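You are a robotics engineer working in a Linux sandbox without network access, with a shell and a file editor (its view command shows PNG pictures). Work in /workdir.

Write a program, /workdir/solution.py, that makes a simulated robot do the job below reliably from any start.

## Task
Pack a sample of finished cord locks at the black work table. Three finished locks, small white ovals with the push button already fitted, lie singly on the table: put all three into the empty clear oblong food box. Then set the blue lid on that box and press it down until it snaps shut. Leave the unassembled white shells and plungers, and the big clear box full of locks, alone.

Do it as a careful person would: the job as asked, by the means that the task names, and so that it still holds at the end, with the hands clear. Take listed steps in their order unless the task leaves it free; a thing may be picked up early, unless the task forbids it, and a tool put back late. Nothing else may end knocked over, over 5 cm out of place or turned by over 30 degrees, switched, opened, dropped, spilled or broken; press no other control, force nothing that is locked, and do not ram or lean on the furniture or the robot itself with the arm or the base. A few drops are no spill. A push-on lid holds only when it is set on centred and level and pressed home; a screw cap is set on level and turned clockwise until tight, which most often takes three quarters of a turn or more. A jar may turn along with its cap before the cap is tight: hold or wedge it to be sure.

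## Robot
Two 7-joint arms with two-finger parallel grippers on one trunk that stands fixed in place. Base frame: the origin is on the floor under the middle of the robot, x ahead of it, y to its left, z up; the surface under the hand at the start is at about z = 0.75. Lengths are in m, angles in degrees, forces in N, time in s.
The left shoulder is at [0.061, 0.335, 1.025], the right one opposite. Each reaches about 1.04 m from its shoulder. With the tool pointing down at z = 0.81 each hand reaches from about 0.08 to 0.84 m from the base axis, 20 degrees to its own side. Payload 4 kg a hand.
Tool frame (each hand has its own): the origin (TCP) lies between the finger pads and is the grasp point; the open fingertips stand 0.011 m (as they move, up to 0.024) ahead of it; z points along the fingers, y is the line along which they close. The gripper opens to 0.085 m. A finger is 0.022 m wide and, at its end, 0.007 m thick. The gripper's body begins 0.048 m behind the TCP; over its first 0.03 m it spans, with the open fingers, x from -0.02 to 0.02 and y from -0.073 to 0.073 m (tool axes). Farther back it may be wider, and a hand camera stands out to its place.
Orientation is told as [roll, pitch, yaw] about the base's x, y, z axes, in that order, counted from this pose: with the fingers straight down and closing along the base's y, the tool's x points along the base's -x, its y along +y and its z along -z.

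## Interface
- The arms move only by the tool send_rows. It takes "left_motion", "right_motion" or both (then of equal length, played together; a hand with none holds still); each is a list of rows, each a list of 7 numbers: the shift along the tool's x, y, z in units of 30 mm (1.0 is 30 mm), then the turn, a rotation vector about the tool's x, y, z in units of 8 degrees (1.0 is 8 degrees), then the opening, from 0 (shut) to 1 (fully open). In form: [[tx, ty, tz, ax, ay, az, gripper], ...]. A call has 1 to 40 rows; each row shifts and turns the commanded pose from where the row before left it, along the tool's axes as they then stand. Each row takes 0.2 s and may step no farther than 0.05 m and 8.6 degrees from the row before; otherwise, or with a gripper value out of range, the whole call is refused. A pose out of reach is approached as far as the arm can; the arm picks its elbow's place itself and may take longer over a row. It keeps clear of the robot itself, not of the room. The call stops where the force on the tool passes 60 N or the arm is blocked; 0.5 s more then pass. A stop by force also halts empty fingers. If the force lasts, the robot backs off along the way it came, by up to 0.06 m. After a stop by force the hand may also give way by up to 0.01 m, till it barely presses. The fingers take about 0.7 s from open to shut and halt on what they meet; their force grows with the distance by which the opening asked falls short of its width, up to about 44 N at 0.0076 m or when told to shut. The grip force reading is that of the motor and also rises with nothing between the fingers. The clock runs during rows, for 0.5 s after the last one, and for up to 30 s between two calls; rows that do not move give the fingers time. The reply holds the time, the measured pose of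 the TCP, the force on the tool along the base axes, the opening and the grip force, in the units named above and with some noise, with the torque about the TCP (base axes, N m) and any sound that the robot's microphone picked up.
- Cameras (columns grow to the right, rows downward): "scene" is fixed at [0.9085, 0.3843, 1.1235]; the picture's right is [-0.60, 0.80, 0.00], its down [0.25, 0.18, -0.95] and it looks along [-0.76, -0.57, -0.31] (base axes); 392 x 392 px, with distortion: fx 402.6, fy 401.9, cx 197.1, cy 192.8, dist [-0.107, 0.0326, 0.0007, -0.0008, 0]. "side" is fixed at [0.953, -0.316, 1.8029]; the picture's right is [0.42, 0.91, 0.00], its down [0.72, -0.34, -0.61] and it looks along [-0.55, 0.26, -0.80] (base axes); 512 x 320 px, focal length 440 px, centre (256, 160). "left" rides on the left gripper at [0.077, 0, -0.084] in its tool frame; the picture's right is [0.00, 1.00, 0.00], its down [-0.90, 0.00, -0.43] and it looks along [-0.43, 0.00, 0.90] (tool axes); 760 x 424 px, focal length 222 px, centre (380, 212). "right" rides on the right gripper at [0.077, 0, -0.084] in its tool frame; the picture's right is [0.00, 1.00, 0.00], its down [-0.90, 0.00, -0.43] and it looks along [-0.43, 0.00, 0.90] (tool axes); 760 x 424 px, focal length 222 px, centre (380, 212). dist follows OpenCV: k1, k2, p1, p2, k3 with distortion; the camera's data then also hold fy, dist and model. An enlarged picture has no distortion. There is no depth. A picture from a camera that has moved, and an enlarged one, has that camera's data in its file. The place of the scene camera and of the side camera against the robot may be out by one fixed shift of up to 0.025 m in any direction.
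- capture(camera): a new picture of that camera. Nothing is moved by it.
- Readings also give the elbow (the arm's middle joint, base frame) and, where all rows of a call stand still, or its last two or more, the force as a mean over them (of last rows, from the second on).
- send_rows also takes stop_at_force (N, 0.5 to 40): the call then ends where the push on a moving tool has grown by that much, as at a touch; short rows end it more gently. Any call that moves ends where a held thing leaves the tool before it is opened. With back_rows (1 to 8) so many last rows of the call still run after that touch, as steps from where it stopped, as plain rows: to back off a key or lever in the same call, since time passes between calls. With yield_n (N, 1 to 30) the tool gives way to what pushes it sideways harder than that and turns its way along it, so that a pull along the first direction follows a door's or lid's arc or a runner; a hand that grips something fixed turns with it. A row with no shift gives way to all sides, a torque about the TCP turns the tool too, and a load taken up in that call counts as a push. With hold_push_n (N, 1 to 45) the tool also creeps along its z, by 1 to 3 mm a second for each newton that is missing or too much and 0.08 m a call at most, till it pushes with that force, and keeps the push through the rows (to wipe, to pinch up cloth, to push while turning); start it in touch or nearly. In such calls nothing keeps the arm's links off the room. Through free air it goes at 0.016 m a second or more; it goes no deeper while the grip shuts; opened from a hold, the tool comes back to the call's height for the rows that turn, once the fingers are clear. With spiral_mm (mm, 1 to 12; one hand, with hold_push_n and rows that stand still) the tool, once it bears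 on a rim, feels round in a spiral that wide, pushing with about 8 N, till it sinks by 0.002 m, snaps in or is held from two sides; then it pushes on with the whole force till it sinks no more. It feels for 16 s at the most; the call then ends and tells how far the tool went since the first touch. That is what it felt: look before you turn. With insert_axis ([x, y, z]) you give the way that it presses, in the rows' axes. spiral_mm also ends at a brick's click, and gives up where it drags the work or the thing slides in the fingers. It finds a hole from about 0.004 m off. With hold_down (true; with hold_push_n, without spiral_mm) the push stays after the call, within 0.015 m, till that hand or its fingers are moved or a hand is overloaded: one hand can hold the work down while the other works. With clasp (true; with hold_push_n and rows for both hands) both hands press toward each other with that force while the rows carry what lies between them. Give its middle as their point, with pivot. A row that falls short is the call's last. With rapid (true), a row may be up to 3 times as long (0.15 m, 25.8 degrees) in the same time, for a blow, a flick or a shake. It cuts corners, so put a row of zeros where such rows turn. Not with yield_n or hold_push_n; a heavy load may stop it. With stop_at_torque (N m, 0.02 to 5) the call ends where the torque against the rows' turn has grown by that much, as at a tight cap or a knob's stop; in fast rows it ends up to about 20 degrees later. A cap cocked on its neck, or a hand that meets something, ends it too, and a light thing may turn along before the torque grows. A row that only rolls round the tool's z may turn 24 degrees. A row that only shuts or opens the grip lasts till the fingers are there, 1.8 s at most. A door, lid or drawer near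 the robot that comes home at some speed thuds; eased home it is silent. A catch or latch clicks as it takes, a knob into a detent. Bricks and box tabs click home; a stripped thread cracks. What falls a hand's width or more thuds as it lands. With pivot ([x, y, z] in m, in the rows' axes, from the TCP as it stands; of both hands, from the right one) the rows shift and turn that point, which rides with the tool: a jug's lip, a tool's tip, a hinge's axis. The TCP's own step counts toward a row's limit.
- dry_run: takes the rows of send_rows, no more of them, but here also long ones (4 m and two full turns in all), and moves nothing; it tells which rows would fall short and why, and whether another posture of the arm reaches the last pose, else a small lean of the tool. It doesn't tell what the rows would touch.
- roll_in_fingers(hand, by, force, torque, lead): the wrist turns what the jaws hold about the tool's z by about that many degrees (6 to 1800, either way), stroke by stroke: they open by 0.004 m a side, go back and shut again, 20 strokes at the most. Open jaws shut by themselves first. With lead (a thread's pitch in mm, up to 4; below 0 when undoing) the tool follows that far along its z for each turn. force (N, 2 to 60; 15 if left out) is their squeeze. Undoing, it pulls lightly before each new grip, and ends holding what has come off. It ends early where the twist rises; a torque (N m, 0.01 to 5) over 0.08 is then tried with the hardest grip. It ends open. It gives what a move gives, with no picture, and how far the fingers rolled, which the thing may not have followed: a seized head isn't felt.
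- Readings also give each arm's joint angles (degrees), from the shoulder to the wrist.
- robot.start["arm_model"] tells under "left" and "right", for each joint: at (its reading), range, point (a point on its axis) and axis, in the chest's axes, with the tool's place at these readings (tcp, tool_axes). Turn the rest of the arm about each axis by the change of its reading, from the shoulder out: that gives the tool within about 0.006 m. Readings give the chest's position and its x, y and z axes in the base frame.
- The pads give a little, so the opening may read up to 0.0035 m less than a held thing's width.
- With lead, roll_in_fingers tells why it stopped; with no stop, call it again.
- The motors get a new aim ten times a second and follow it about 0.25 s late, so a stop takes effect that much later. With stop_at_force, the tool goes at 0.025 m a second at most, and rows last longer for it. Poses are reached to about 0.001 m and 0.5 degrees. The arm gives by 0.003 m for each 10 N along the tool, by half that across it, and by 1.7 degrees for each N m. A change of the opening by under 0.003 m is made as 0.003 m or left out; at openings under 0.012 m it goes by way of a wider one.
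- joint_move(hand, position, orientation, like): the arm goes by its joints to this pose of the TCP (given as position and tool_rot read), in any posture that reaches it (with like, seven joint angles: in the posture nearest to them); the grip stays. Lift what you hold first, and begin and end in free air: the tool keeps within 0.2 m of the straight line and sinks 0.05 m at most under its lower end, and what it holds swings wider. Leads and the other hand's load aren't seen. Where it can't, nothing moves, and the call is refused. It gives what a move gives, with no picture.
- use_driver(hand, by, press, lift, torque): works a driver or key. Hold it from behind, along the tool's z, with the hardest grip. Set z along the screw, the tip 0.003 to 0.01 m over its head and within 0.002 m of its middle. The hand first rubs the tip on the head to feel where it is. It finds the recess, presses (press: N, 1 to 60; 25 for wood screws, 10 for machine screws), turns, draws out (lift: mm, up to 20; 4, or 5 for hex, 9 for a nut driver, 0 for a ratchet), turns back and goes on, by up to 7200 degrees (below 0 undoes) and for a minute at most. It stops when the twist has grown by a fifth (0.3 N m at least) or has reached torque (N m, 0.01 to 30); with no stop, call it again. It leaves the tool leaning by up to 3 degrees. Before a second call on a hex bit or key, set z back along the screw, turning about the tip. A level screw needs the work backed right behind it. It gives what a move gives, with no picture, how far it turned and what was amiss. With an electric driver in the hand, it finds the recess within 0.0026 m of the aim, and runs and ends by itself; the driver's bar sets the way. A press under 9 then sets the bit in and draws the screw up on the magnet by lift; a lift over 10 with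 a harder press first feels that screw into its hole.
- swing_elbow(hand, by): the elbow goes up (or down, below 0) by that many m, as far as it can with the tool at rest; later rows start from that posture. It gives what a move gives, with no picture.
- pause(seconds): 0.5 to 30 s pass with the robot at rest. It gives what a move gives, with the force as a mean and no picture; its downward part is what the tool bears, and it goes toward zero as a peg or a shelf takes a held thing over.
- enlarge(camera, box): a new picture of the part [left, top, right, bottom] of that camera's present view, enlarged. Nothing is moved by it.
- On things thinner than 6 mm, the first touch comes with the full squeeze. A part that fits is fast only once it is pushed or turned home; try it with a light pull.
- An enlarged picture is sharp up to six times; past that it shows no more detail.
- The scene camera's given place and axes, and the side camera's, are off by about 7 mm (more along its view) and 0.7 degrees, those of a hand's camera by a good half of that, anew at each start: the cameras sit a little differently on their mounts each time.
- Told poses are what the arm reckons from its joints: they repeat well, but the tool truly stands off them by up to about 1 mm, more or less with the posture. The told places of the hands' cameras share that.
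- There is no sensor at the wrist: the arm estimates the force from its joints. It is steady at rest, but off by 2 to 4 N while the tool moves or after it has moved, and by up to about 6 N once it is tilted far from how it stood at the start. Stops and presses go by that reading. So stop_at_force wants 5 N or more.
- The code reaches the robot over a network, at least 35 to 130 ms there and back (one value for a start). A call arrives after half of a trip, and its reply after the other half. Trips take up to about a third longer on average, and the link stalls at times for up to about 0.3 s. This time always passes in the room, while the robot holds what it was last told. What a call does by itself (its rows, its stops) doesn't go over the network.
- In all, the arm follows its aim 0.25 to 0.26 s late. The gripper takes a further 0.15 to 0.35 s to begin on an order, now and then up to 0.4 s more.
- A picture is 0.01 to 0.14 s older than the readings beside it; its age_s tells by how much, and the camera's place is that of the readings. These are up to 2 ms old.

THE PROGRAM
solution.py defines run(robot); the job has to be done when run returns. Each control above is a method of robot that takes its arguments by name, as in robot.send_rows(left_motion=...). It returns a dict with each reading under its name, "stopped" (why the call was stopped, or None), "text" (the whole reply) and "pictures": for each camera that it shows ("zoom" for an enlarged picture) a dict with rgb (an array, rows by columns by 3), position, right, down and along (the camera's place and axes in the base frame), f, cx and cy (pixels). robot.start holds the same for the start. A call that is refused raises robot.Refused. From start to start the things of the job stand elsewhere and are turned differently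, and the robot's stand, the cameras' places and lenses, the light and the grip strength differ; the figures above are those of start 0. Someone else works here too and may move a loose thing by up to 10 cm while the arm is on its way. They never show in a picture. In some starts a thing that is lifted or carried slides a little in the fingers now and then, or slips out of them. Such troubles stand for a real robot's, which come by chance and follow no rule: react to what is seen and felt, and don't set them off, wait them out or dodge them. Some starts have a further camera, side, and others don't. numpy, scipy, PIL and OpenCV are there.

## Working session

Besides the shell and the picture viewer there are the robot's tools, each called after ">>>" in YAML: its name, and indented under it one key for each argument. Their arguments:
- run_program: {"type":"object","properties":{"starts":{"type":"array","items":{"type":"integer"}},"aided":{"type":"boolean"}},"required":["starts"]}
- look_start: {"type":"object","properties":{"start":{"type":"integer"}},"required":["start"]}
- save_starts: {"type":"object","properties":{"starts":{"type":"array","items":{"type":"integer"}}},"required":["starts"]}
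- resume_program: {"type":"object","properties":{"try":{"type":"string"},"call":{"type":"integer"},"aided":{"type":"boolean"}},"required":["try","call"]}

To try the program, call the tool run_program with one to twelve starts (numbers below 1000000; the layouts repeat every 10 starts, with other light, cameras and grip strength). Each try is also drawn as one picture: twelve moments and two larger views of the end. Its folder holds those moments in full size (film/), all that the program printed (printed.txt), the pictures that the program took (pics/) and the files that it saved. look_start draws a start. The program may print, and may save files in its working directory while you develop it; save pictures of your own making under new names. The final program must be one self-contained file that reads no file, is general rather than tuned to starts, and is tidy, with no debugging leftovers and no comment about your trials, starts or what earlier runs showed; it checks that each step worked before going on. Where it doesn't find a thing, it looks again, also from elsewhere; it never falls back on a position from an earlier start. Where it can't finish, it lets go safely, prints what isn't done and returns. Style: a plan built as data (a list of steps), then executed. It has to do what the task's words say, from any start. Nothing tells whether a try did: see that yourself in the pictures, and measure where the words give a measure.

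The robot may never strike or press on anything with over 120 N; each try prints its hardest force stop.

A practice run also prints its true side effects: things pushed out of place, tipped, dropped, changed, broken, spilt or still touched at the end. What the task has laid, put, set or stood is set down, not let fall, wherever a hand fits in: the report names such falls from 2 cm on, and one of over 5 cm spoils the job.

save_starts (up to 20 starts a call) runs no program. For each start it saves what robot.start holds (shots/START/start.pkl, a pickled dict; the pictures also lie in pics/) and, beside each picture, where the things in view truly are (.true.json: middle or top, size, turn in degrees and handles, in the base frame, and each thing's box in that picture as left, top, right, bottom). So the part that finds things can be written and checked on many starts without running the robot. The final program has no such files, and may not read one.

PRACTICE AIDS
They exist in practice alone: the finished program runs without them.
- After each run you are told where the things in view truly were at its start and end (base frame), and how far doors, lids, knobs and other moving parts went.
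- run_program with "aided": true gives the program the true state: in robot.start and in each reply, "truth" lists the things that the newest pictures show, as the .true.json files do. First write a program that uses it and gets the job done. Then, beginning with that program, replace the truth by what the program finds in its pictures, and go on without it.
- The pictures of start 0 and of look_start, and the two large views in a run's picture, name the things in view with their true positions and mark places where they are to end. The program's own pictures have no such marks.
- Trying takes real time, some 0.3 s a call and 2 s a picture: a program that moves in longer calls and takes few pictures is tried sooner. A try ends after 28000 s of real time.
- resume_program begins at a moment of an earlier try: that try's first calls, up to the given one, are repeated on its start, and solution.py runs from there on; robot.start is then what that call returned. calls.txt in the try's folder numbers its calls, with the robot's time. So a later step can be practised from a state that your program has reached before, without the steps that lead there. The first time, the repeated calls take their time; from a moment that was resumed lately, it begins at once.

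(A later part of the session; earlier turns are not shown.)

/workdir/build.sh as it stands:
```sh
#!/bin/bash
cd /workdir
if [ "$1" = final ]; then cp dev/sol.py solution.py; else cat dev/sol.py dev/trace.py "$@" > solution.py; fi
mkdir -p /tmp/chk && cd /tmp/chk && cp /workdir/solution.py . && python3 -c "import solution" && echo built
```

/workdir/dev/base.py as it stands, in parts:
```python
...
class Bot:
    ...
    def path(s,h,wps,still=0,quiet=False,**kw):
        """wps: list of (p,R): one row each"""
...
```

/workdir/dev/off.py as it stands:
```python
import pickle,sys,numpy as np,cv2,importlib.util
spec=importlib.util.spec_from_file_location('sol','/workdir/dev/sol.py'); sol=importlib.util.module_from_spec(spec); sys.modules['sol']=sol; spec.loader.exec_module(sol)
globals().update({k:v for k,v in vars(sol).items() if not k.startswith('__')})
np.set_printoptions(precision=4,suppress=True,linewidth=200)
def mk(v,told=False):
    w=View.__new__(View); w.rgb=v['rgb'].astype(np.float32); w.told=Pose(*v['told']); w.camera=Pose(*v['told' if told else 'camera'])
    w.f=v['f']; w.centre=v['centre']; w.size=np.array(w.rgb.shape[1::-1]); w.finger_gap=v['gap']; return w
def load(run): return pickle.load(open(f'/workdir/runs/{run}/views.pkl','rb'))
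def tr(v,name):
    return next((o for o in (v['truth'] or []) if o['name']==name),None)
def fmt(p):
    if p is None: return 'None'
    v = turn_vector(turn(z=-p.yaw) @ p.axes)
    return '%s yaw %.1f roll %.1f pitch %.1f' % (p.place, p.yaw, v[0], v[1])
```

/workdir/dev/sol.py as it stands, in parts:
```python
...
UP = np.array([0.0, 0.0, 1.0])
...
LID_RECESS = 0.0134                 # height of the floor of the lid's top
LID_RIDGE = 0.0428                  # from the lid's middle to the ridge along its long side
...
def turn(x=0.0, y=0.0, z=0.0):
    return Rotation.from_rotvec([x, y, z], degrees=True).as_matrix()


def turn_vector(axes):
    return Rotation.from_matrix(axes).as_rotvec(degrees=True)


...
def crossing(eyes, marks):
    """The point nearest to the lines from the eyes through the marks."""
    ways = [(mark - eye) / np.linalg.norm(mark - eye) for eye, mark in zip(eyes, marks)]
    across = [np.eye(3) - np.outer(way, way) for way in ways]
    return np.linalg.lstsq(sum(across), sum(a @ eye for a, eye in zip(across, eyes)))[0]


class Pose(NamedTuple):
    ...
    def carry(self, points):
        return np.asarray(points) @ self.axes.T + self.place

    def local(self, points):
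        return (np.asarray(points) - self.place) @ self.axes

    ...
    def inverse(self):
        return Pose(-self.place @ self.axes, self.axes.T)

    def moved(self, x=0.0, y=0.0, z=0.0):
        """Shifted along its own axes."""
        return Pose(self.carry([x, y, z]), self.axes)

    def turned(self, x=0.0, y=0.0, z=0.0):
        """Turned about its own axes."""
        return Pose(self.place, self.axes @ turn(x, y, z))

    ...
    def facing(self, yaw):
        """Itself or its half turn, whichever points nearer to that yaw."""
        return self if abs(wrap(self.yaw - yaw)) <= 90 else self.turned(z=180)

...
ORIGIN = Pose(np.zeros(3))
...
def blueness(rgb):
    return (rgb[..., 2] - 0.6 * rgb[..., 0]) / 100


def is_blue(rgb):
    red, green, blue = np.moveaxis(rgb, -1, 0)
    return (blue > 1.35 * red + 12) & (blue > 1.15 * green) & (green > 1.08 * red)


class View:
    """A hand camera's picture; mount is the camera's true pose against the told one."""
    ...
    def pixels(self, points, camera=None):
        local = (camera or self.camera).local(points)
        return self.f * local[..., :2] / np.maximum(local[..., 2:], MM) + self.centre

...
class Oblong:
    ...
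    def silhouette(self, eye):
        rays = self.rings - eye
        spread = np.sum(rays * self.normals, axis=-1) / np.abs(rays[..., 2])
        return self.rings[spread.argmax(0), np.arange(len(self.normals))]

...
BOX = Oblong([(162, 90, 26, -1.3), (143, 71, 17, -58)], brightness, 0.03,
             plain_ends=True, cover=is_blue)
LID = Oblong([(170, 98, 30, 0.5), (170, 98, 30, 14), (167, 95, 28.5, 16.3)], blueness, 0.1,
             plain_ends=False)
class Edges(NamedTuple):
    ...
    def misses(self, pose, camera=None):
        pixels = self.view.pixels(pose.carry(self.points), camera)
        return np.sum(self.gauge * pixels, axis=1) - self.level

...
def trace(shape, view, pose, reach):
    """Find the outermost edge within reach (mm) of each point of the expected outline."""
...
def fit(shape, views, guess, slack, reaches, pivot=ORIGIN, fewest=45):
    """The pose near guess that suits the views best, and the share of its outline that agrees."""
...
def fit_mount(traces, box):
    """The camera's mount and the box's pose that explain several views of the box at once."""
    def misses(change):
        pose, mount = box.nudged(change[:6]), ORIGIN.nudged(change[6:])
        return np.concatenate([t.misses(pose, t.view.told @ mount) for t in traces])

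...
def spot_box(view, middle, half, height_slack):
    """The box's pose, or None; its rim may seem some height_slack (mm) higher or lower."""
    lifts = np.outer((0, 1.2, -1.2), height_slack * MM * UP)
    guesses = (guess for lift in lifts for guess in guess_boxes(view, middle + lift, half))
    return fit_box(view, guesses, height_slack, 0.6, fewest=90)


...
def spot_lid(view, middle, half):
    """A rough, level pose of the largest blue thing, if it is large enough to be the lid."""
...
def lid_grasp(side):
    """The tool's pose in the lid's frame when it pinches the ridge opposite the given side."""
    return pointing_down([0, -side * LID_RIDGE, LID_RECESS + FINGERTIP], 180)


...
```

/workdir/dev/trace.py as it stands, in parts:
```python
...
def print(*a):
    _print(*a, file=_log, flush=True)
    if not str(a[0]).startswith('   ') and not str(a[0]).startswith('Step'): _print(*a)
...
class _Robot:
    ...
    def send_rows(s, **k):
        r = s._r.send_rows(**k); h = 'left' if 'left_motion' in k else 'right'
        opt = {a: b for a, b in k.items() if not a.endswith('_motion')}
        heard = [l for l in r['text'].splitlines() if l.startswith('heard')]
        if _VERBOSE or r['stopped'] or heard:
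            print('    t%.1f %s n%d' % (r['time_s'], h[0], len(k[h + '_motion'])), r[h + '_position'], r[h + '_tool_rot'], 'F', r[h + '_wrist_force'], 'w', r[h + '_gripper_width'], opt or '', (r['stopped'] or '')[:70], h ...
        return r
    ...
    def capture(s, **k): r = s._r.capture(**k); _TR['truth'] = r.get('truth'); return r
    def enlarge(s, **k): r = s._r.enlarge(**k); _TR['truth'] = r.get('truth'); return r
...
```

```bash
cd /workdir && cat > dev/t138.py <<'EOF'
import sys, json, numpy as np
sys.path.insert(0, "/workdir/dev")
from off import *
from PIL import Image
D = "/workdir/runs/059_start138/pics/"
def pic(name):
    p = json.load(open(D + name + ".json")); p["rgb"] = np.asarray(Image.open(D + name + ".png").convert("RGB")); return p
def calib(names, box):
    traces = []
    for n in names:
        v = View(pic(n), ORIGIN, 0.085); seen = spot_box(v, box.place, 0.03, 12)
        traces.append(trace(BOX, v, seen.facing(box.yaw), 1.5))
    m, b, a = fit_mount(traces, box); print("calib", fmt(b), a); return m
mr = calib(["006_zoom", "008_zoom", "011_zoom", "013_zoom"], Pose(np.array([0.508, -0.061, 0.811]), turn(z=166)))
ml = calib(["067_zoom", "069_zoom", "071_zoom", "074_zoom"], Pose(np.array([0.456, -0.076, 0.811]), turn(z=166)))
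pairs = [(149,152,ml),(154,156,ml),(188,190,ml),(195,197,ml),(200,203,mr),(222,224,mr),(228,231,mr),(235,237,mr),(241,244,mr),(246,248,mr)]
if __name__ == "__main__":
  for a, b, m in pairs:
    views = [View(pic(f"{n}_zoom"), m, 0.085) for n in (a, b)]
    for z in (0.767, 0.83):
        rough = np.array([0.44, -0.07, z])
        blobs = [spot_lid(v, rough, 0.2) for v in views]
        middle = crossing([v.camera.place for v in views], [x.place for x in blobs])
        out = []
        for roll, pitch in ((0, 0), (25, 0), (-25, 0), (0, 20), (0, -20)):
            guess = Pose(middle, blobs[0].axes).turned(roll, pitch).moved(z=-0.009)
            lid, ag = fit(LID, views, guess, (20, 20, 20, 25, 25, 15), (20, 12, 6, 3, 1.5))
            out.append((round(ag, 2), lid))
        best = max(out, key=lambda o: o[0])
        print(a, b, z, middle, [round(x.yaw) for x in blobs], [o[0] for o in out], fmt(best[1]))
EOF
python3 dev/t138.py
```

```text
calib [ 0.5081 -0.0604  0.8113] yaw 166.0 roll 0.0 pitch 0.0 0.9696969696969697Traceback (most recent call last):
  File "/workdir/dev/t138.py", line 15, in <module>
    ml = calib(["067_zoom", "069_zoom", "071_zoom", "074_zoom"], Pose(np.array([0.456, -0.076, 0.811]), turn(z=166)))
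  File "/workdir/dev/t138.py", line 12, in calib
    traces.append(trace(BOX, v, seen.facing(box.yaw), 1.5))
                                ^^^^^^^^^^^
AttributeError: 'NoneType' object has no attribute 'facing'
```

```bash
cd /workdir && sed -i 's/\["067_zoom", "069_zoom", "071_zoom", "074_zoom"\]/["064_zoom", "067_zoom", "069_zoom", "071_zoom"]/' dev/t138.py && python3 dev/t138.py
```

```text
calib [ 0.5081 -0.0604  0.8113] yaw 166.0 roll 0.0 pitch 0.0 0.9696969696969697
calib [ 0.4554 -0.0743  0.8111] yaw 165.6 roll -0.0 pitch -0.0 1.0
149 152 0.767 [ 0.4635 -0.0767  0.8206] [165, 167] [np.float64(1.0), np.float64(1.0), np.float64(1.0), np.float64(1.0), np.float64(1.0)] [ 0.4644 -0.0769  0.8066] yaw 165.4 roll -0.2 pitch -4.6
149 152 0.83 [ 0.4632 -0.0775  0.8203] [164, 166] [np.float64(1.0), np.float64(1.0), np.float64(1.0), np.float64(1.0), np.float64(1.0)] [ 0.4644 -0.0769  0.8066] yaw 165.4 roll -0.2 pitch -4.6
154 156 0.767 [ 0.463  -0.0775  0.8204] [164, 166] [np.float64(1.0), np.float64(1.0), np.float64(1.0), np.float64(1.0), np.float64(1.0)] [ 0.4645 -0.077   0.8063] yaw 165.4 roll -0.4 pitch -4.6
154 156 0.83 [ 0.4633 -0.0773  0.8213] [165, 166] [np.float64(1.0), np.float64(1.0), np.float64(1.0), np.float64(1.0), np.float64(1.0)] [ 0.4645 -0.077   0.8063] yaw 165.4 roll -0.4 pitch -4.6
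188 190 0.767 [ 0.4622 -0.0778  0.82  ] [166, 171] [np.float64(0.65), np.float64(0.65), np.float64(0.65), np.float64(0.65), np.float64(0.65)] [ 0.4645 -0.0782  0.8088] yaw 167.4 roll -9.3 pitch -6.2
188 190 0.83 [ 0.4623 -0.0779  0.8202] [166, 171] [np.float64(0.65), np.float64(0.65), np.float64(0.65), np.float64(0.65), np.float64(0.65)] [ 0.4644 -0.0782  0.8088] yaw 167.4 roll -9.3 pitch -6.1
195 197 0.767 [ 0.4642 -0.078   0.8249] [167, 169] [np.float64(0.72), np.float64(0.72), np.float64(0.73), np.float64(0.72), np.float64(0.72)] [ 0.4647 -0.0783  0.8086] yaw 167.4 roll -9.9 pitch -6.2
195 197 0.83 [ 0.4641 -0.0782  0.8249] [167, 169] [np.float64(0.72), np.float64(0.72), np.float64(0.73), np.float64(0.73), np.float64(0.72)] [ 0.4647 -0.0783  0.8086] yaw 167.4 roll -9.9 pitch -6.2
200 203 0.767 [ 0.4632 -0.0794  0.8213] [169, 166] [np.float64(0.9), np.float64(0.89), np.float64(0.9), np.float64(0.9), np.float64(0.88)] [ 0.465  -0.0792  0.8083] yaw 167.5 roll -9.6 pitch -6.3
200 203 0.83 [ 0.4629 -0.0793  0.8213] [169, 166] [np.float64(0.9), np.float64(0.88), np.float64(0.9), np.float64(0.9), np.float64(0.88)] [ 0.465  -0.0792  0.8083] yaw 167.5 roll -9.6 pitch -6.3
222 224 0.767 [ 0.4315 -0.0633  0.824 ] [173, 169] [np.float64(0.69), np.float64(0.68), np.float64(0.69), np.float64(0.69), np.float64(0.68)] [ 0.4294 -0.0614  0.8116] yaw 170.3 roll -7.1 pitch 8.4
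222 224 0.83 [ 0.4316 -0.0622  0.8268] [171, 169] [np.float64(0.69), np.float64(0.69), np.float64(0.69), np.float64(0.68), np.float64(0.69)] [ 0.4294 -0.0614  0.8116] yaw 170.3 roll -7.1 pitch 8.4
228 231 0.767 [ 0.4336 -0.062   0.83  ] [169, 170] [np.float64(0.68), np.float64(0.68), np.float64(0.68), np.float64(0.68), np.float64(0.67)] [ 0.4291 -0.0613  0.8116] yaw 170.3 roll -7.2 pitch 8.5
228 231 0.83 [ 0.4336 -0.062   0.8298] [169, 171] [np.float64(0.67), np.float64(0.68), np.float64(0.68), np.float64(0.68), np.float64(0.67)] [ 0.4291 -0.0613  0.8116] yaw 170.3 roll -7.1 pitch 8.5
235 237 0.767 [ 0.4296 -0.0611  0.8301] [169, 171] [np.float64(0.64), np.float64(0.64), np.float64(0.64), np.float64(0.64), np.float64(0.64)] [ 0.4294 -0.0612  0.8117] yaw 170.3 roll -6.9 pitch 8.4
235 237 0.83 [ 0.4296 -0.0612  0.8298] [169, 171] [np.float64(0.64), np.float64(0.64), np.float64(0.64), np.float64(0.64), np.float64(0.64)] [ 0.4294 -0.0612  0.8117] yaw 170.3 roll -6.9 pitch 8.4
241 244 0.767 [ 0.4258 -0.0607  0.829 ] [171, 169] [np.float64(0.92), np.float64(0.92), np.float64(0.92), np.float64(0.92), np.float64(0.92)] [ 0.4297 -0.0616  0.8114] yaw 170.3 roll -7.6 pitch 8.3
241 244 0.83 [ 0.4258 -0.0607  0.8291] [171, 169] [np.float64(0.92), np.float64(0.92), np.float64(0.92), np.float64(0.92), np.float64(0.91)] [ 0.4297 -0.0616  0.8114] yaw 170.3 roll -7.6 pitch 8.3
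246 248 0.767 [ 0.4318 -0.0609  0.8238] [171, 166] [np.float64(0.72), np.float64(0.72), np.float64(0.72), np.float64(0.71), np.float64(0.72)] [ 0.4294 -0.0616  0.8117] yaw 170.2 roll -7.3 pitch 8.4
246 248 0.83 [ 0.4319 -0.061   0.8239] [171, 166] [np.float64(0.71), np.float64(0.72), np.float64(0.72), np.float64(0.72), np.float64(0.71)] [ 0.4294 -0.0616  0.8117] yaw 170.2 roll -7.3 pitch 8.4
```

```bash
cd /workdir && cat > dev/t138b.py <<'EOF'
from t138 import *
tiles = []
for a, b, m in [pairs[2], pairs[5], pairs[7]]:
    views = [View(pic(f"{n}_zoom"), m, 0.085) for n in (a, b)]
    rough = np.array([0.44, -0.07, 0.82])
    blobs = [spot_lid(v, rough, 0.2) for v in views]
    middle = crossing([v.camera.place for v in views], [x.place for x in blobs])
    lid, ag = fit(LID, views, Pose(middle, blobs[0].axes).moved(z=-0.009), (20, 20, 20, 25, 25, 15), (20, 12, 6, 3, 1.5))
    for v in views:
        t = trace(LID, v, lid, 1.5); ms = t.misses(lid)
        im = v.rgb.astype(np.uint8).copy()
        allp = v.pixels(lid.carry(LID.silhouette(lid.local(v.camera.place))))
        for p in allp: cv2.circle(im, tuple(np.rint(p).astype(int).tolist()), 3, (255, 255, 0), 1)
        for p, e in zip(v.pixels(lid.carry(t.points)), ms):
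            cv2.circle(im, tuple(np.rint(p).astype(int).tolist()), 3, (0, 255, 0) if abs(e) < 0.8 else (255, 0, 0), -1)
        print(a, t.sought, len(ms), np.round(ms[np.abs(ms) >= 0.8], 1))
        c = np.rint(allp.mean(0)).astype(int)
        im = np.pad(im, ((400, 400), (400, 400), (0, 0)))[c[1] + 400 - 330:c[1] + 400 + 330, c[0] + 400 - 220:c[0] + 400 + 220]
        tiles.append(im)
Image.fromarray(np.vstack([np.hstack(tiles[:3]), np.hstack(tiles[3:])])).save("/workdir/dbg/t138.png")
EOF
cd dev && python3 t138b.py
```

```text
calib [ 0.5081 -0.0604  0.8113] yaw 166.0 roll 0.0 pitch 0.0 0.9696969696969697
calib [ 0.4554 -0.0743  0.8111] yaw 165.6 roll -0.0 pitch -0.0 1.0
188 100 100 [ 0.9  1.   0.9  1.   1.   1.   0.9  0.9  0.9  1.1  1.1  1.1  1.1  1.1  1.1 -1.2 -0.8  1.3  1.3 -1.3  1.1  1.4  1.3]
188 100 81 [1.2 1.  1.1 0.9 0.8 1.  0.9 1.  1.3 1.2 1.2 1.5 1.4 1.3 1.3 1.5]
222 100 100 []
222 100 95 [ 1.2  1.1  1.2  1.   1.2  1.3  1.1  1.2  1.5  1.4  1.3  1.2  1.3  1.4  1.2  1.3  1.2  1.3  1.5  1.3  1.4  1.2  1.3 -1.2  1.2  1.2]
235 86 74 [ 1.4  1.5  1.3  1.1  1.2  1.2  1.1  1.1  1.1  1.1  1.1  1.3  1.3  1.2  1.2  1.3  1.  -1.3  1.1]
235 88 88 []
```

View /workdir/dbg/t138.png

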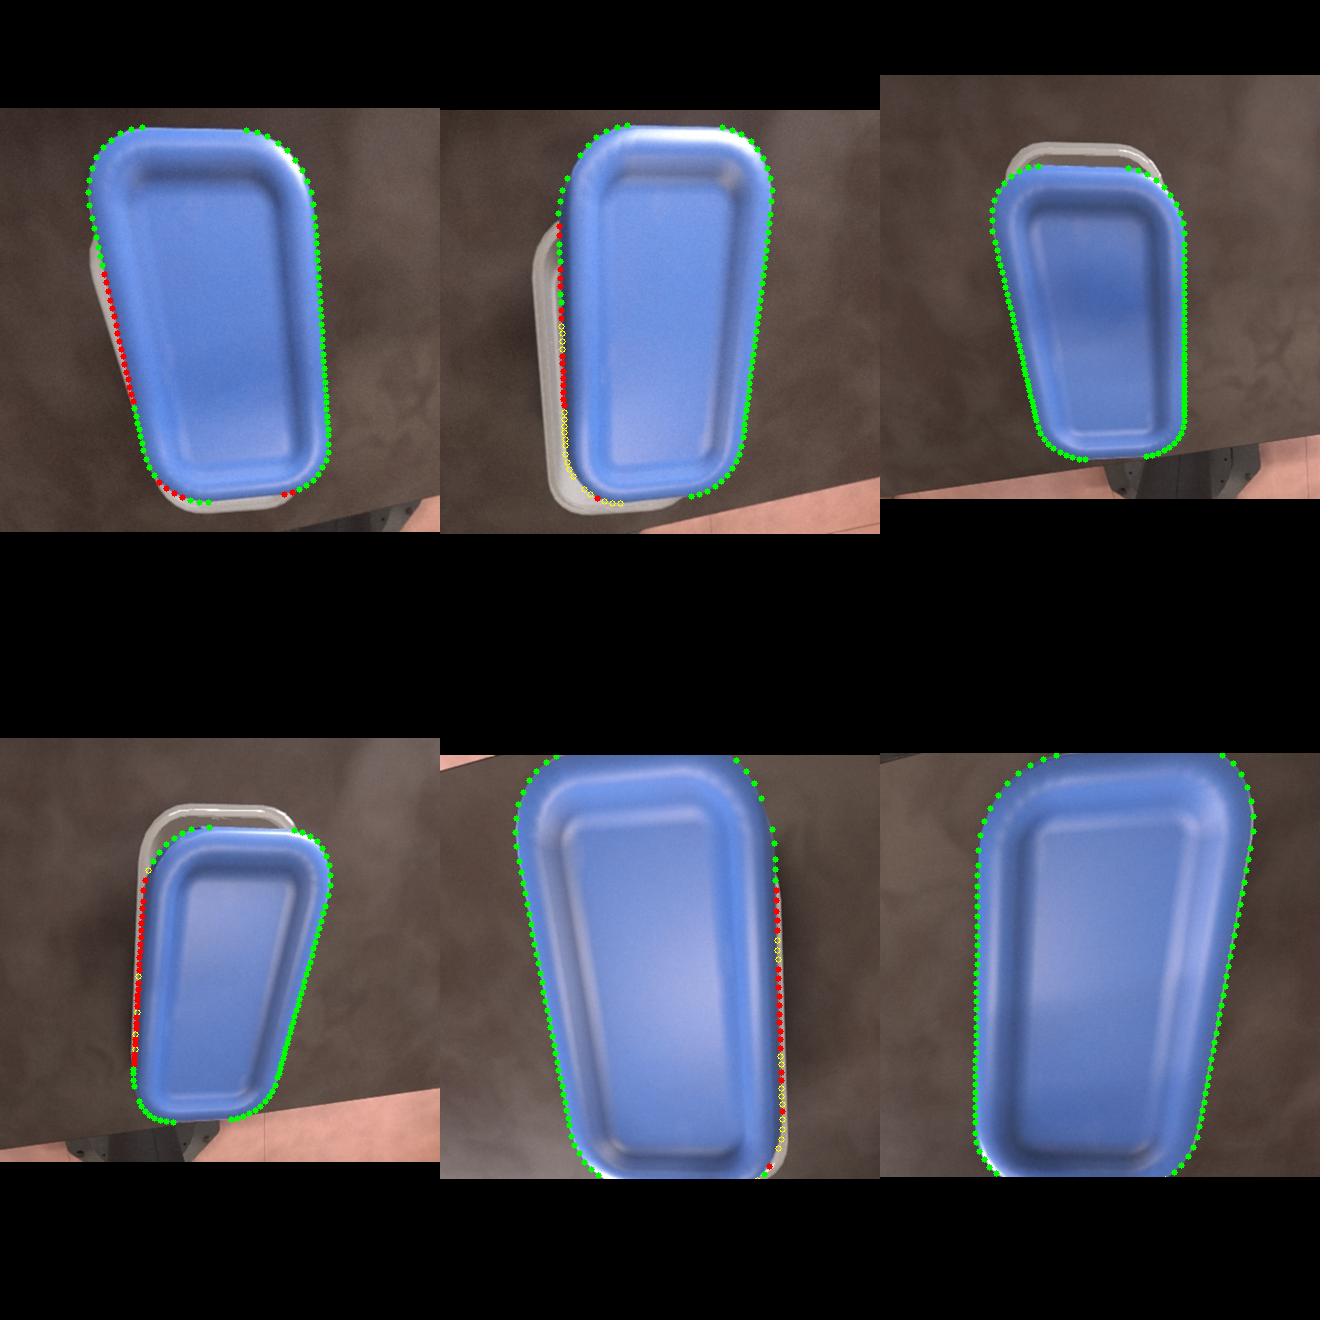

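```bash
cd /workdir && ls runs/*/views.pkl | wc -l && cat > dev/tshade.py <<'EOF'
import sys, glob, pickle, numpy as np
sys.path.insert(0, "/workdir/dev")
from off import *
from multiprocessing import Pool
cv2.setNumThreads(1)
KS = (0.6, 0.75, 0.85, 1.0)
def shade(k): return lambda rgb: (rgb[..., 2] - k * rgb[..., 0]) / 100
def work(path):
    vs = pickle.load(open(path, "rb")); out = []
    for i, v in enumerate(vs):
        tool = Pose(*v["tool"]); w = mk(v)
        if v["f"] < 230 and v["gap"] < 0.03 and is_blue(w.rgb).mean() > 0.02:
            held = v["gap"] < 0.016
            best = None
            LID.shade = shade(0.6)
            for side in (1, -1):
                g = tool.moved(z=0 if held else 0.012) @ lid_grasp(side).inverse()
                px = w.pixels(g.carry([0.03, 0, 0.013]))
                if not (0 <= px[0] < 759 and 0 <= px[1] < 423) or not is_blue(w.rgb[int(px[1]), int(px[0])]): continue
                res = []
                for k in KS:
                    LID.shade = shade(k)
                    res.append(fit(LID, [w], g, (10, 1, 1.5, 5, 8, 3) if held else (3, 3, 2, 2, 2, 2), (14, 7, 3, 1.5), Pose(np.array([0, -side * LID_RIDGE, LID_RECESS]))))
                if best is None or res[0][1] > best[0][1]: best = res
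            if best: out.append((path, i, "held" if held else "near", [r[1] for r in best], [np.r_[(best[0][0].inverse() @ r[0]).place * 1000, turn_vector((best[0][0].inverse() @ r[0]).axes)] for r in best]))
        elif i and v["f"] > 230 and vs[i-1]["f"] > 230 and vs[i-1]["hand"] == v["hand"] and 0.11 < np.linalg.norm(np.subtract(vs[i-1]["tool"][0], v["tool"][0])) < 0.13 and np.allclose(vs[i-1]["tool"][1], v["tool"][1], atol=0.03) and is_blue(w.rgb).mean() > 0.06:
            views = [mk(vs[i-1]), w]; eye = (views[0].camera.place + w.camera.place) / 2
            rough = eye - 0.23 * UP
            blobs = [spot_lid(x, rough, 0.2) for x in views]
            if not all(blobs): continue
            middle = crossing([x.camera.place for x in views], [b.place for b in blobs])
            res = []
            for k in KS:
                LID.shade = shade(k); b = None
                for roll, pitch in ((0, 0), (25, 0), (-25, 0)):
                    r = fit(LID, views, Pose(middle, blobs[0].axes).turned(roll, pitch).moved(z=-0.009), (20, 20, 20, 25, 25, 15), (20, 12, 6, 3, 1.5))
                    if b is None or r[1] > b[1]: b = r
                    if r[1] > 0.7: break
                res.append(b)
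            out.append((path, i, "pair", [r[1] for r in res], [np.r_[(res[0][0].inverse() @ r[0]).place * 1000, turn_vector((res[0][0].inverse() @ r[0]).axes)] for r in res]))
    return out
if __name__ == "__main__":
    paths = [p for p in sorted(glob.glob("/workdir/runs/*/views.pkl"))]
    with Pool() as p: rows = sum(p.map(work, paths, 1), [])
    pickle.dump(rows, open("/workdir/dbg/shade.pkl", "wb"))
    for kind in ("pair", "near", "held"):
        R = [r for r in rows if r[2] == kind and max(r[3]) > 0.6]
        A = np.array([r[3] for r in R]); P = np.array([r[4] for r in R])
        print(kind, len(R))
        for j, k in enumerate(KS):
            print("  k", k, "agreement min/1%/5%/50%", np.percentile(A[:, j], [0, 1, 5, 50]).round(2), "pose diff median", np.median(P[:, j], 0).round(2), "95%", np.percentile(np.abs(P[:, j]), 95, axis=0).round(2))
EOF
nproc; time python3 dev/tshade.py
```

```text
92
2
pair 701
  k 0.6 agreement min/1%/5%/50% [0.4  0.5  0.76 0.99] pose diff median [0. 0. 0. 0. 0. 0.] 95% [0. 0. 0. 0. 0. 0.]
  k 0.75 agreement min/1%/5%/50% [0.39 0.56 0.86 0.99] pose diff median [-0.02 -0.01 -0.08 -0.01 -0.    0.  ] 95% [0.1  0.08 0.17 0.25 0.1  0.07]
  k 0.85 agreement min/1%/5%/50% [0.44 0.57 0.89 0.99] pose diff median [-0.03 -0.02 -0.15 -0.01  0.    0.  ] 95% [0.15 0.14 0.32 0.47 0.2  0.13]
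  k 1.0 agreement min/1%/5%/50% [0.48 0.62 0.84 0.98] pose diff median [-0.06 -0.04 -0.29 -0.03  0.02 -0.  ] 95% [0.22 0.28 0.52 0.89 0.33 0.18]
near 208
  k 0.6 agreement min/1%/5%/50% [0.45 0.86 0.95 1.  ] pose diff median [0. 0. 0. 0. 0. 0.] 95% [0. 0. 0. 0. 0. 0.]
  k 0.75 agreement min/1%/5%/50% [0.7  0.79 0.97 1.  ] pose diff median [ 0.03  0.   -0.05 -0.02 -0.01  0.  ] 95% [0.07 0.11 0.16 0.1  0.14 0.09]
  k 0.85 agreement min/1%/5%/50% [0.57 0.79 0.97 1.  ] pose diff median [ 0.05 -0.   -0.09 -0.03 -0.04 -0.01] 95% [0.12 0.29 0.32 0.2  0.22 0.14]
  k 1.0 agreement min/1%/5%/50% [0.5  0.79 0.95 1.  ] pose diff median [ 0.09 -0.01 -0.2  -0.08 -0.09 -0.01] 95% [0.21 0.38 0.55 0.35 0.31 0.2 ]
held 115
  k 0.6 agreement min/1%/5%/50% [0.82 0.83 0.88 1.  ] pose diff median [0. 0. 0. 0. 0. 0.] 95% [0. 0. 0. 0. 0. 0.]
  k 0.75 agreement min/1%/5%/50% [0.86 0.87 0.95 1.  ] pose diff median [ 0.01 -0.   -0.03  0.   -0.01 -0.  ] 95% [0.15 0.23 0.21 0.23 0.59 0.45]
  k 0.85 agreement min/1%/5%/50% [0.73 0.9  0.97 1.  ] pose diff median [ 0.03 -0.   -0.07  0.   -0.02 -0.01] 95% [0.19 0.32 0.29 0.28 0.69 0.66]
  k 1.0 agreement min/1%/5%/50% [0.71 0.72 0.76 1.  ] pose diff median [ 0.05 -0.01 -0.13 -0.03 -0.04 -0.  ] 95% [0.33 0.91 1.44 1.88 3.13 0.64]
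real	1m17.756s
user	2m26.815s
sys	0m3.940s
```

```bash
cd /workdir && sed -i 's/rgb\[..., 2\] - 0.6 \* rgb\[..., 0\]/rgb[..., 2] - 0.8 * rgb[..., 0]/' dev/sol.py && grep -n "0.8 \* rgb" dev/sol.py && python3 dev/t138.py | grep " 0.83 " | sed 's/np.float64//g' && cat > dev/tshade2.py <<'EOF'
import sys, glob, pickle, numpy as np
sys.path.insert(0, "/workdir/dev")
from off import *
from PIL import Image
rows = pickle.load(open("/workdir/dbg/shade.pkl", "rb"))
low = [r for r in rows if r[2] == "pair" and min(r[3][1:3]) < 0.72]
tiles = []
for path, i, _, ags, _ in low:
    vs = pickle.load(open(path, "rb")); views = [mk(vs[i-1]), mk(vs[i])]
    rough = (views[0].camera.place + views[1].camera.place) / 2 - 0.23 * UP
    blobs = [spot_lid(x, rough, 0.2) for x in views]
    middle = crossing([x.camera.place for x in views], [b.place for b in blobs])
    res = [fit(LID, views, Pose(middle, blobs[0].axes).turned(r, p).moved(z=-0.009), (20, 20, 20, 25, 25, 15), (20, 12, 6, 3, 1.5)) for r, p in ((0, 0), (25, 0), (-25, 0), (0, 20), (0, -20))]
    b = max(res, key=lambda r: r[1]); t = tr(vs[i], "lid")
    err = None if t is None else np.round((b[0].carry([0, 0, 0.0087]) - t["centre"]) * 1000, 1)
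    print(path.split("/")[-2], i, np.round(ags, 2), [round(float(r[1]), 2) for r in res], "tilt %.0f" % b[0].tilt, err, t and t.get("tilt"))
    for v in views:
        im = v.rgb.astype(np.uint8).copy()
        for p in v.pixels(b[0].carry(LID.silhouette(b[0].local(v.camera.place)))): cv2.circle(im, tuple(np.rint(p).astype(int).tolist()), 4, (255, 255, 0), -1)
        tiles.append(cv2.resize(im, (240, 150)))
tiles += [0 * tiles[0]] * (-len(tiles) % 8)
Image.fromarray(np.vstack([np.hstack(tiles[k:k+8]) for k in range(0, len(tiles), 8)])).save("/workdir/dbg/low.png")
EOF
python3 dev/tshade2.py
```

```text
177:    return (rgb[..., 2] - 0.8 * rgb[..., 0]) / 100
149 152 0.83 [ 0.4632 -0.0775  0.8203] [164, 166] [(1.0), (1.0), (1.0), (1.0), (1.0)] [ 0.4644 -0.077   0.8064] yaw 165.4 roll -0.3 pitch -4.6
154 156 0.83 [ 0.4633 -0.0773  0.8213] [165, 166] [(1.0), (1.0), (1.0), (1.0), (1.0)] [ 0.4645 -0.077   0.8062] yaw 165.4 roll -0.3 pitch -4.6
188 190 0.83 [ 0.4623 -0.0779  0.8202] [166, 171] [(0.87), (0.86), (0.86), (0.83), (0.85)] [ 0.4647 -0.0784  0.8082] yaw 167.5 roll -8.7 pitch -6.2
195 197 0.83 [ 0.4641 -0.0782  0.8249] [167, 169] [(0.95), (0.95), (0.95), (0.95), (0.95)] [ 0.4648 -0.0785  0.8085] yaw 167.4 roll -10.1 pitch -6.3
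200 203 0.83 [ 0.4629 -0.0793  0.8213] [169, 166] [(0.97), (0.97), (0.97), (0.97), (0.97)] [ 0.4649 -0.0792  0.808 ] yaw 167.5 roll -9.3 pitch -6.1
222 224 0.83 [ 0.4316 -0.0622  0.8268] [171, 169] [(0.99), (0.98), (0.99), (0.97), (0.98)] [ 0.4294 -0.0615  0.8115] yaw 170.3 roll -7.3 pitch 8.4
228 231 0.767 [ 0.4336 -0.062   0.83  ] [169, 170] [(0.97), (0.97), (0.97), (0.97), (0.97)] [ 0.4291 -0.0614  0.8115] yaw 170.2 roll -7.3 pitch 8.5
228 231 0.83 [ 0.4336 -0.062   0.8298] [169, 171] [(0.97), (0.97), (0.97), (0.97), (0.97)] [ 0.4291 -0.0614  0.8115] yaw 170.2 roll -7.3 pitch 8.5
235 237 0.83 [ 0.4296 -0.0612  0.8298] [169, 171] [(0.95), (0.95), (0.95), (0.95), (0.95)] [ 0.4294 -0.0612  0.8116] yaw 170.3 roll -7.1 pitch 8.4
241 244 0.83 [ 0.4258 -0.0607  0.8291] [171, 169] [(0.98), (0.98), (0.99), (0.99), (0.98)] [ 0.4298 -0.0616  0.8113] yaw 170.3 roll -7.5 pitch 8.3
246 248 0.83 [ 0.4319 -0.061   0.8239] [171, 166] [(0.98), (0.98), (0.98), (0.98), (0.98)] [ 0.4295 -0.0616  0.8116] yaw 170.2 roll -7.4 pitch 8.5
015_start2 28 [0.16 0.42 0.19 0.18] [0.44, 0.17, 0.16, 0.44, 0.16] tilt 25 [  9.5   7.3 -14. ] 10
015_start2 32 [0.46 0.45 0.45 0.45] [0.44, 0.45, 0.45, 0.44, 0.44] tilt 33 [  2.1   4.9 -21.5] 37
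015_start2 36 [0.43 0.43 0.43 0.45] [0.42, 0.42, 0.43, 0.42, 0.42] tilt 18 [ 4.3 -9.5 23.4] 10
015_start2 40 [0.45 0.45 0.47 0.46] [0.46, 0.46, 0.44, 0.46, 0.46] tilt 12 [ 4.4  3.1 -3.4] 10
015_start2 44 [0.47 0.48 0.48 0.46] [0.48, 0.47, 0.45, 0.48, 0.47] tilt 11 [ 2.5  2.4 -1.9] 10
015_start2 48 [0.52 0.52 0.52 0.54] [0.51, 0.52, 0.52, 0.52, 0.52] tilt 10 [ 1.6  1.4 -0.8] 10
015_start3 28 [0.45 0.47 0.47 0.47] [0.46, 0.43, 0.46, 0.46, 0.46] tilt 2 [-2.2  1.7  4.5] 0
015_start8 29 [0.41 0.4  0.39 0.43] [0.41, 0.38, 0.41, 0.39, 0.4] tilt 9 [-1.4  0.4 -3.6] 13
015_start8 33 [0.41 0.42 0.42 0.52] [0.42, 0.42, 0.41, 0.42, 0.42] tilt 10 [-0.3 -0.6 -2.9] 12
015_start8 37 [0.45 0.63 0.66 0.72] [0.63, 0.65, 0.64, 0.63, 0.64] tilt 11 [-0.1 -0.4 -1.4] 12
015_start8 41 [0.4  0.37 0.39 0.47] [0.38, 0.39, 0.37, 0.36, 0.37] tilt 21 [ 1.1  6.6 -3.9] 11
015_start8 45 [0.56 0.56 0.47 0.41] [0.46, 0.47, 0.46, 0.47, 0.46] tilt 9 [-0.9 -0.6 -1.6] 11
015_start8 52 [0.53 0.53 0.51 0.5 ] [0.51, 0.52, 0.39, 0.52, 0.51] tilt 14 [-1.1  2.1 -1. ] 11
015_start9 25 [0.22 0.24 0.21 0.18] [0.23, 0.02, 0.11, 0.09, 0.24] tilt 10 [  8.6 -36.1 133.9] 0
023_start2 35 [0.68 0.59 0.57 0.67] [0.54, 0.58, 0.54, 0.56, 0.54] tilt 0 [-0.3 -0.2  2.8] 0
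023_start5 28 [0.55 0.71 0.74 0.83] [0.72, 0.73, 0.72, 0.71, 0.69] tilt 0 [-0.   1.2  0.9] 0
025_start21 35 [0.49 0.47 0.46 0.46] [0.46, 0.46, 0.47, 0.39, 0.47] tilt 3 [0.9 1.8 3.3] 0
025_start24 35 [0.57 0.61 0.71 0.85] [0.64, 0.66, 0.63, 0.64, 0.64] tilt 0 [-0.1 -1.   1.3] 0
025_start25 33 [0.46 0.65 0.74 0.79] [0.72, 0.71, 0.55, 0.7, 0.71] tilt 1 [-0.3  1.5  1.7] 0
025_start26 35 [0.73 0.72 0.71 0.73] [0.69, 0.71, 0.7, 0.7, 0.71] tilt 2 [-2.1  0.3  2.2] 0
025_start27 40 [0.49 0.49 0.49 0.57] [0.41, 0.41, 0.49, 0.41, 0.41] tilt 3 [-1.1  1.6  0.1] 0
028_start42 29 [0.51 0.5  0.5  0.5 ] [0.48, 0.5, 0.48, 0.48, 0.48] tilt 4 [0.8 0.5 4.1] 0
028_start43 28 [0.64 0.5  0.5  0.5 ] [0.46, 0.5, 0.46, 0.44, 0.46] tilt 4 [0.7 0.9 3.1] 0
028_start46 28 [0.7  0.72 0.71 0.73] [0.69, 0.68, 0.72, 0.68, 0.72] tilt 1 [-1.6  2.2  2.6] 0
028_start47 42 [0.49 0.53 0.55 0.74] [0.53, 0.53, 0.54, 0.53, 0.54] tilt 0 [ 1.3  1.3 -0.5] 0
028_start48 38 [0.49 0.55 0.62 0.83] [0.56, 0.56, 0.55, 0.57, 0.58] tilt 0 [1.1 0.8 1.2] 0
032_start51 23 [0.7  0.6  0.56 0.52] [0.52, 0.58, 0.51, 0.52, 0.52] tilt 3 [-0.3  0.1  3. ] 0
032_start53 18 [0.67 0.6  0.79 0.54] [0.56, 0.56, 0.51, 0.56, 0.56] tilt 3 [1.8 0.7 3.5] 0
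032_start58 18 [0.4  0.39 0.44 0.77] [0.4, 0.41, 0.4, 0.4, 0.4] tilt 2 [-0.2  2.4 -0.1] 0
035_start102 28 [0.54 0.52 0.52 0.52] [0.51, 0.52, 0.51, 0.51, 0.51] tilt 2 [0.8 0.7 3.3] 0
035_start107 28 [0.72 0.56 0.52 0.5 ] [0.49, 0.52, 0.54, 0.49, 0.49] tilt 3 [-0.9  1.1  3.9] 0
039_start62 33 [0.49 0.49 0.49 0.49] [0.49, 0.49, 0.47, 0.49, 0.49] tilt 4 [0.5 1.1 3.7] 0
039_start67 38 [0.55 0.56 0.6  0.79] [0.57, 0.56, 0.56, 0.55, 0.56] tilt 1 [ 0.5 -1.2  0.5] 0
039_start72 28 [0.76 0.78 0.68 0.62] [0.63, 0.71, 0.62, 0.61, 0.62] tilt 3 [ 0.3 -0.1  2.9] 0
039_start77 28 [0.74 0.68 0.61 0.51] [0.64, 0.56, 0.64, 0.61, 0.66] tilt 1 [-1.7  1.6  3.3] 0
039_start82 28 [0.49 0.49 0.49 0.48] [0.49, 0.48, 0.47, 0.49, 0.49] tilt 3 [ 0.2 -0.9  3.4] 0
039_start92 43 [0.51 0.49 0.49 0.49] [0.49, 0.49, 0.46, 0.49, 0.49] tilt 3 [-0.4  0.9  3.2] 0
040_start61 53 [0.71 0.65 0.56 0.48] [0.44, 0.59, 0.44, 0.44, 0.44] tilt 3 [-0.6  0.4  2.5] 0
040_start63 55 [0.48 0.48 0.48 0.47] [0.46, 0.48, 0.48, 0.46, 0.46] tilt 4 [ 0.6 -0.4  3.7] 0
040_start65 61 [0.53 0.61 0.73 0.81] [0.67, 0.67, 0.66, 0.66, 0.67] tilt 1 [ 0.3 -0.2  2. ] 0
040_start69 52 [0.48 0.45 0.42 0.46] [0.43, 0.42, 0.43, 0.48, 0.43] tilt 3 [ 1.2 -0.8  3.6] 0
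048_start62 49 [0.48 0.48 0.48 0.48] [0.48, 0.48, 0.48, 0.47, 0.48] tilt 4 [0.6 0.9 4.5] 0
048_start63 67 [0.62 0.62 0.62 0.67] [0.62, 0.49, 0.62, 0.62, 0.62] tilt 3 [-1.7 -1.   0.6] 0
048_start64 41 [0.48 0.51 0.62 0.81] [0.54, 0.52, 0.72, 0.54, 0.52] tilt 0 [-0.9  3.2  0.9] 0
048_start65 41 [0.51 0.54 0.65 0.82] [0.6, 0.6, 0.59, 0.57, 0.59] tilt 1 [-0.9  0.4  2. ] 0
048_start67 52 [0.5  0.49 0.5  0.66] [0.49, 0.49, 0.49, 0.49, 0.49] tilt 1 [ 0.4 -1.3  0.2] 0
```

View /workdir/dbg/low.png

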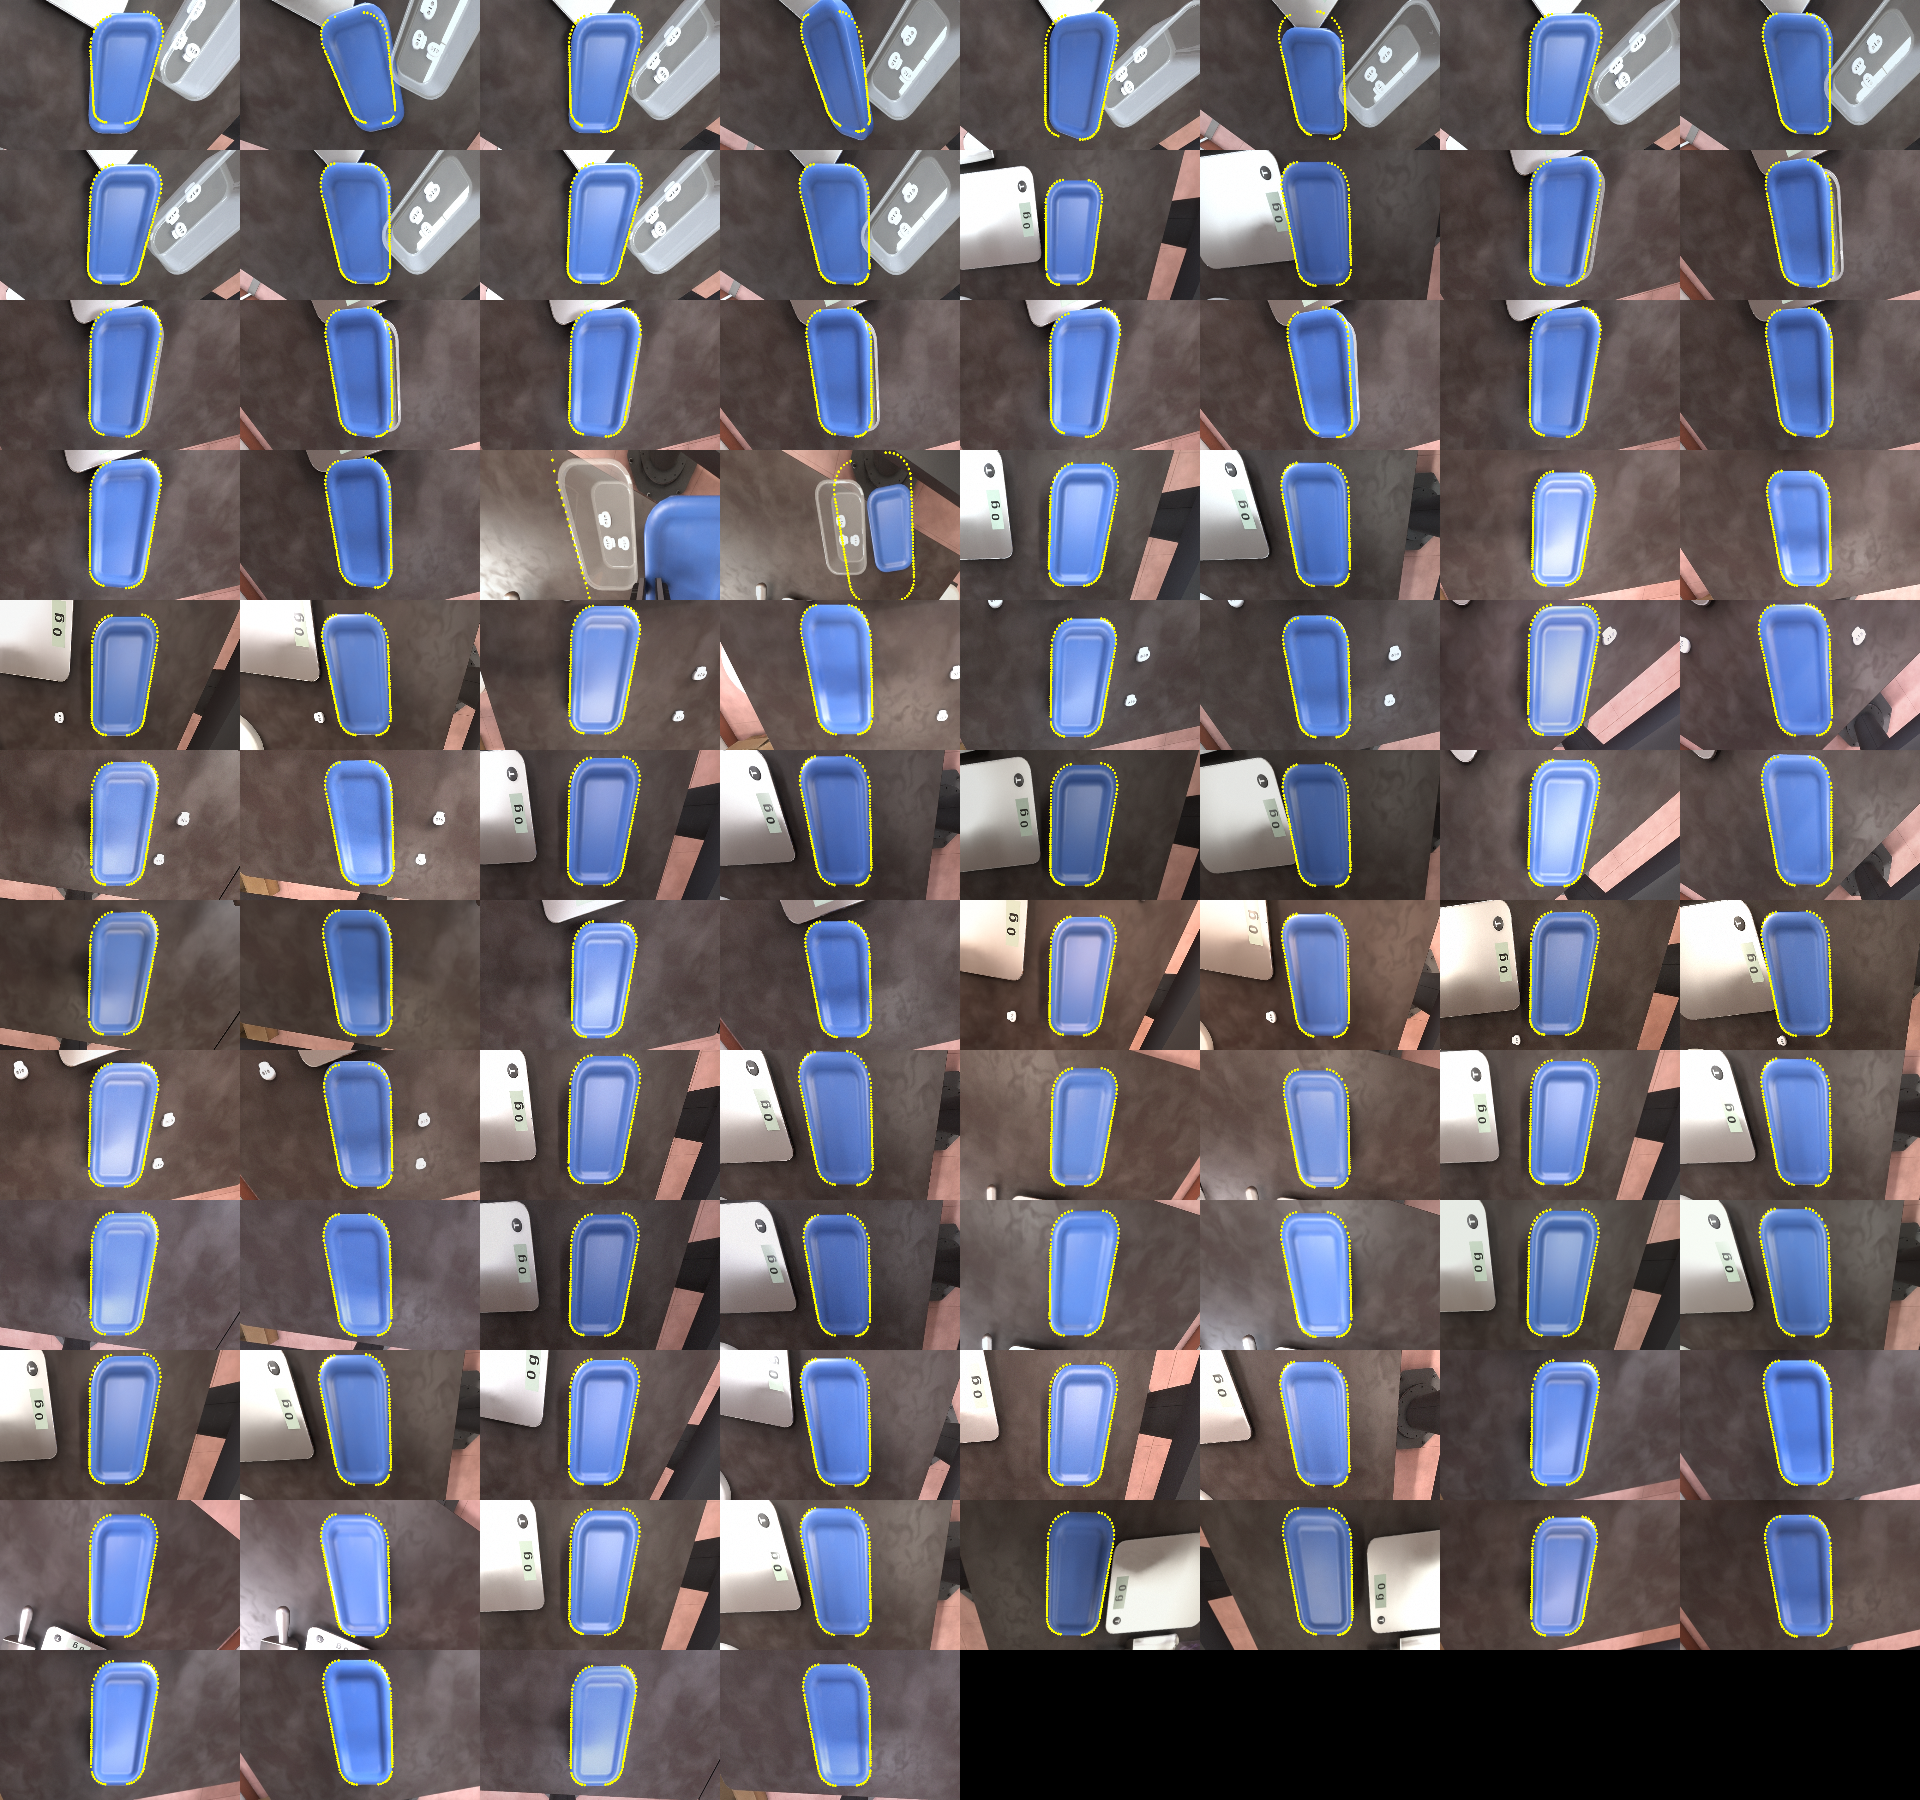

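```bash
cd /workdir && cat > dev/x9.py <<'EOF'

def run(robot):
    s = robot.start
    _print(s["time_s"], s["left_position"], s["left_tool_rot"], s["left_wrist_force"], s["left_moment"], s["left_gripper_width"], s.get("stopped"), [l for l in s["text"].splitlines() if l.startswith("heard")])
    def show(tag):
        t = robot.capture(camera="left").get("truth") or []
        _print(tag, [(o["name"], o["centre"], o.get("yaw"), o.get("tilt")) for o in t if o["name"] in ("lid", "lidded box")])
    show("stopped")
    robot.enlarge(camera="scene", box=[130, 230, 290, 360])
    r = robot.send_rows(left_motion=[[0, 0, 0, 0, 0, 0, 0.026 / 0.085]] * 3)
    show("released")
    r = robot.send_rows(left_motion=[[0, 0, -0.6, 0, 0, 0, 0.026 / 0.085]] * 4)
    show("risen")
    robot.enlarge(camera="scene", box=[130, 230, 290, 360])
EOF
./build.sh dev/x9.py
```

```text
built
```

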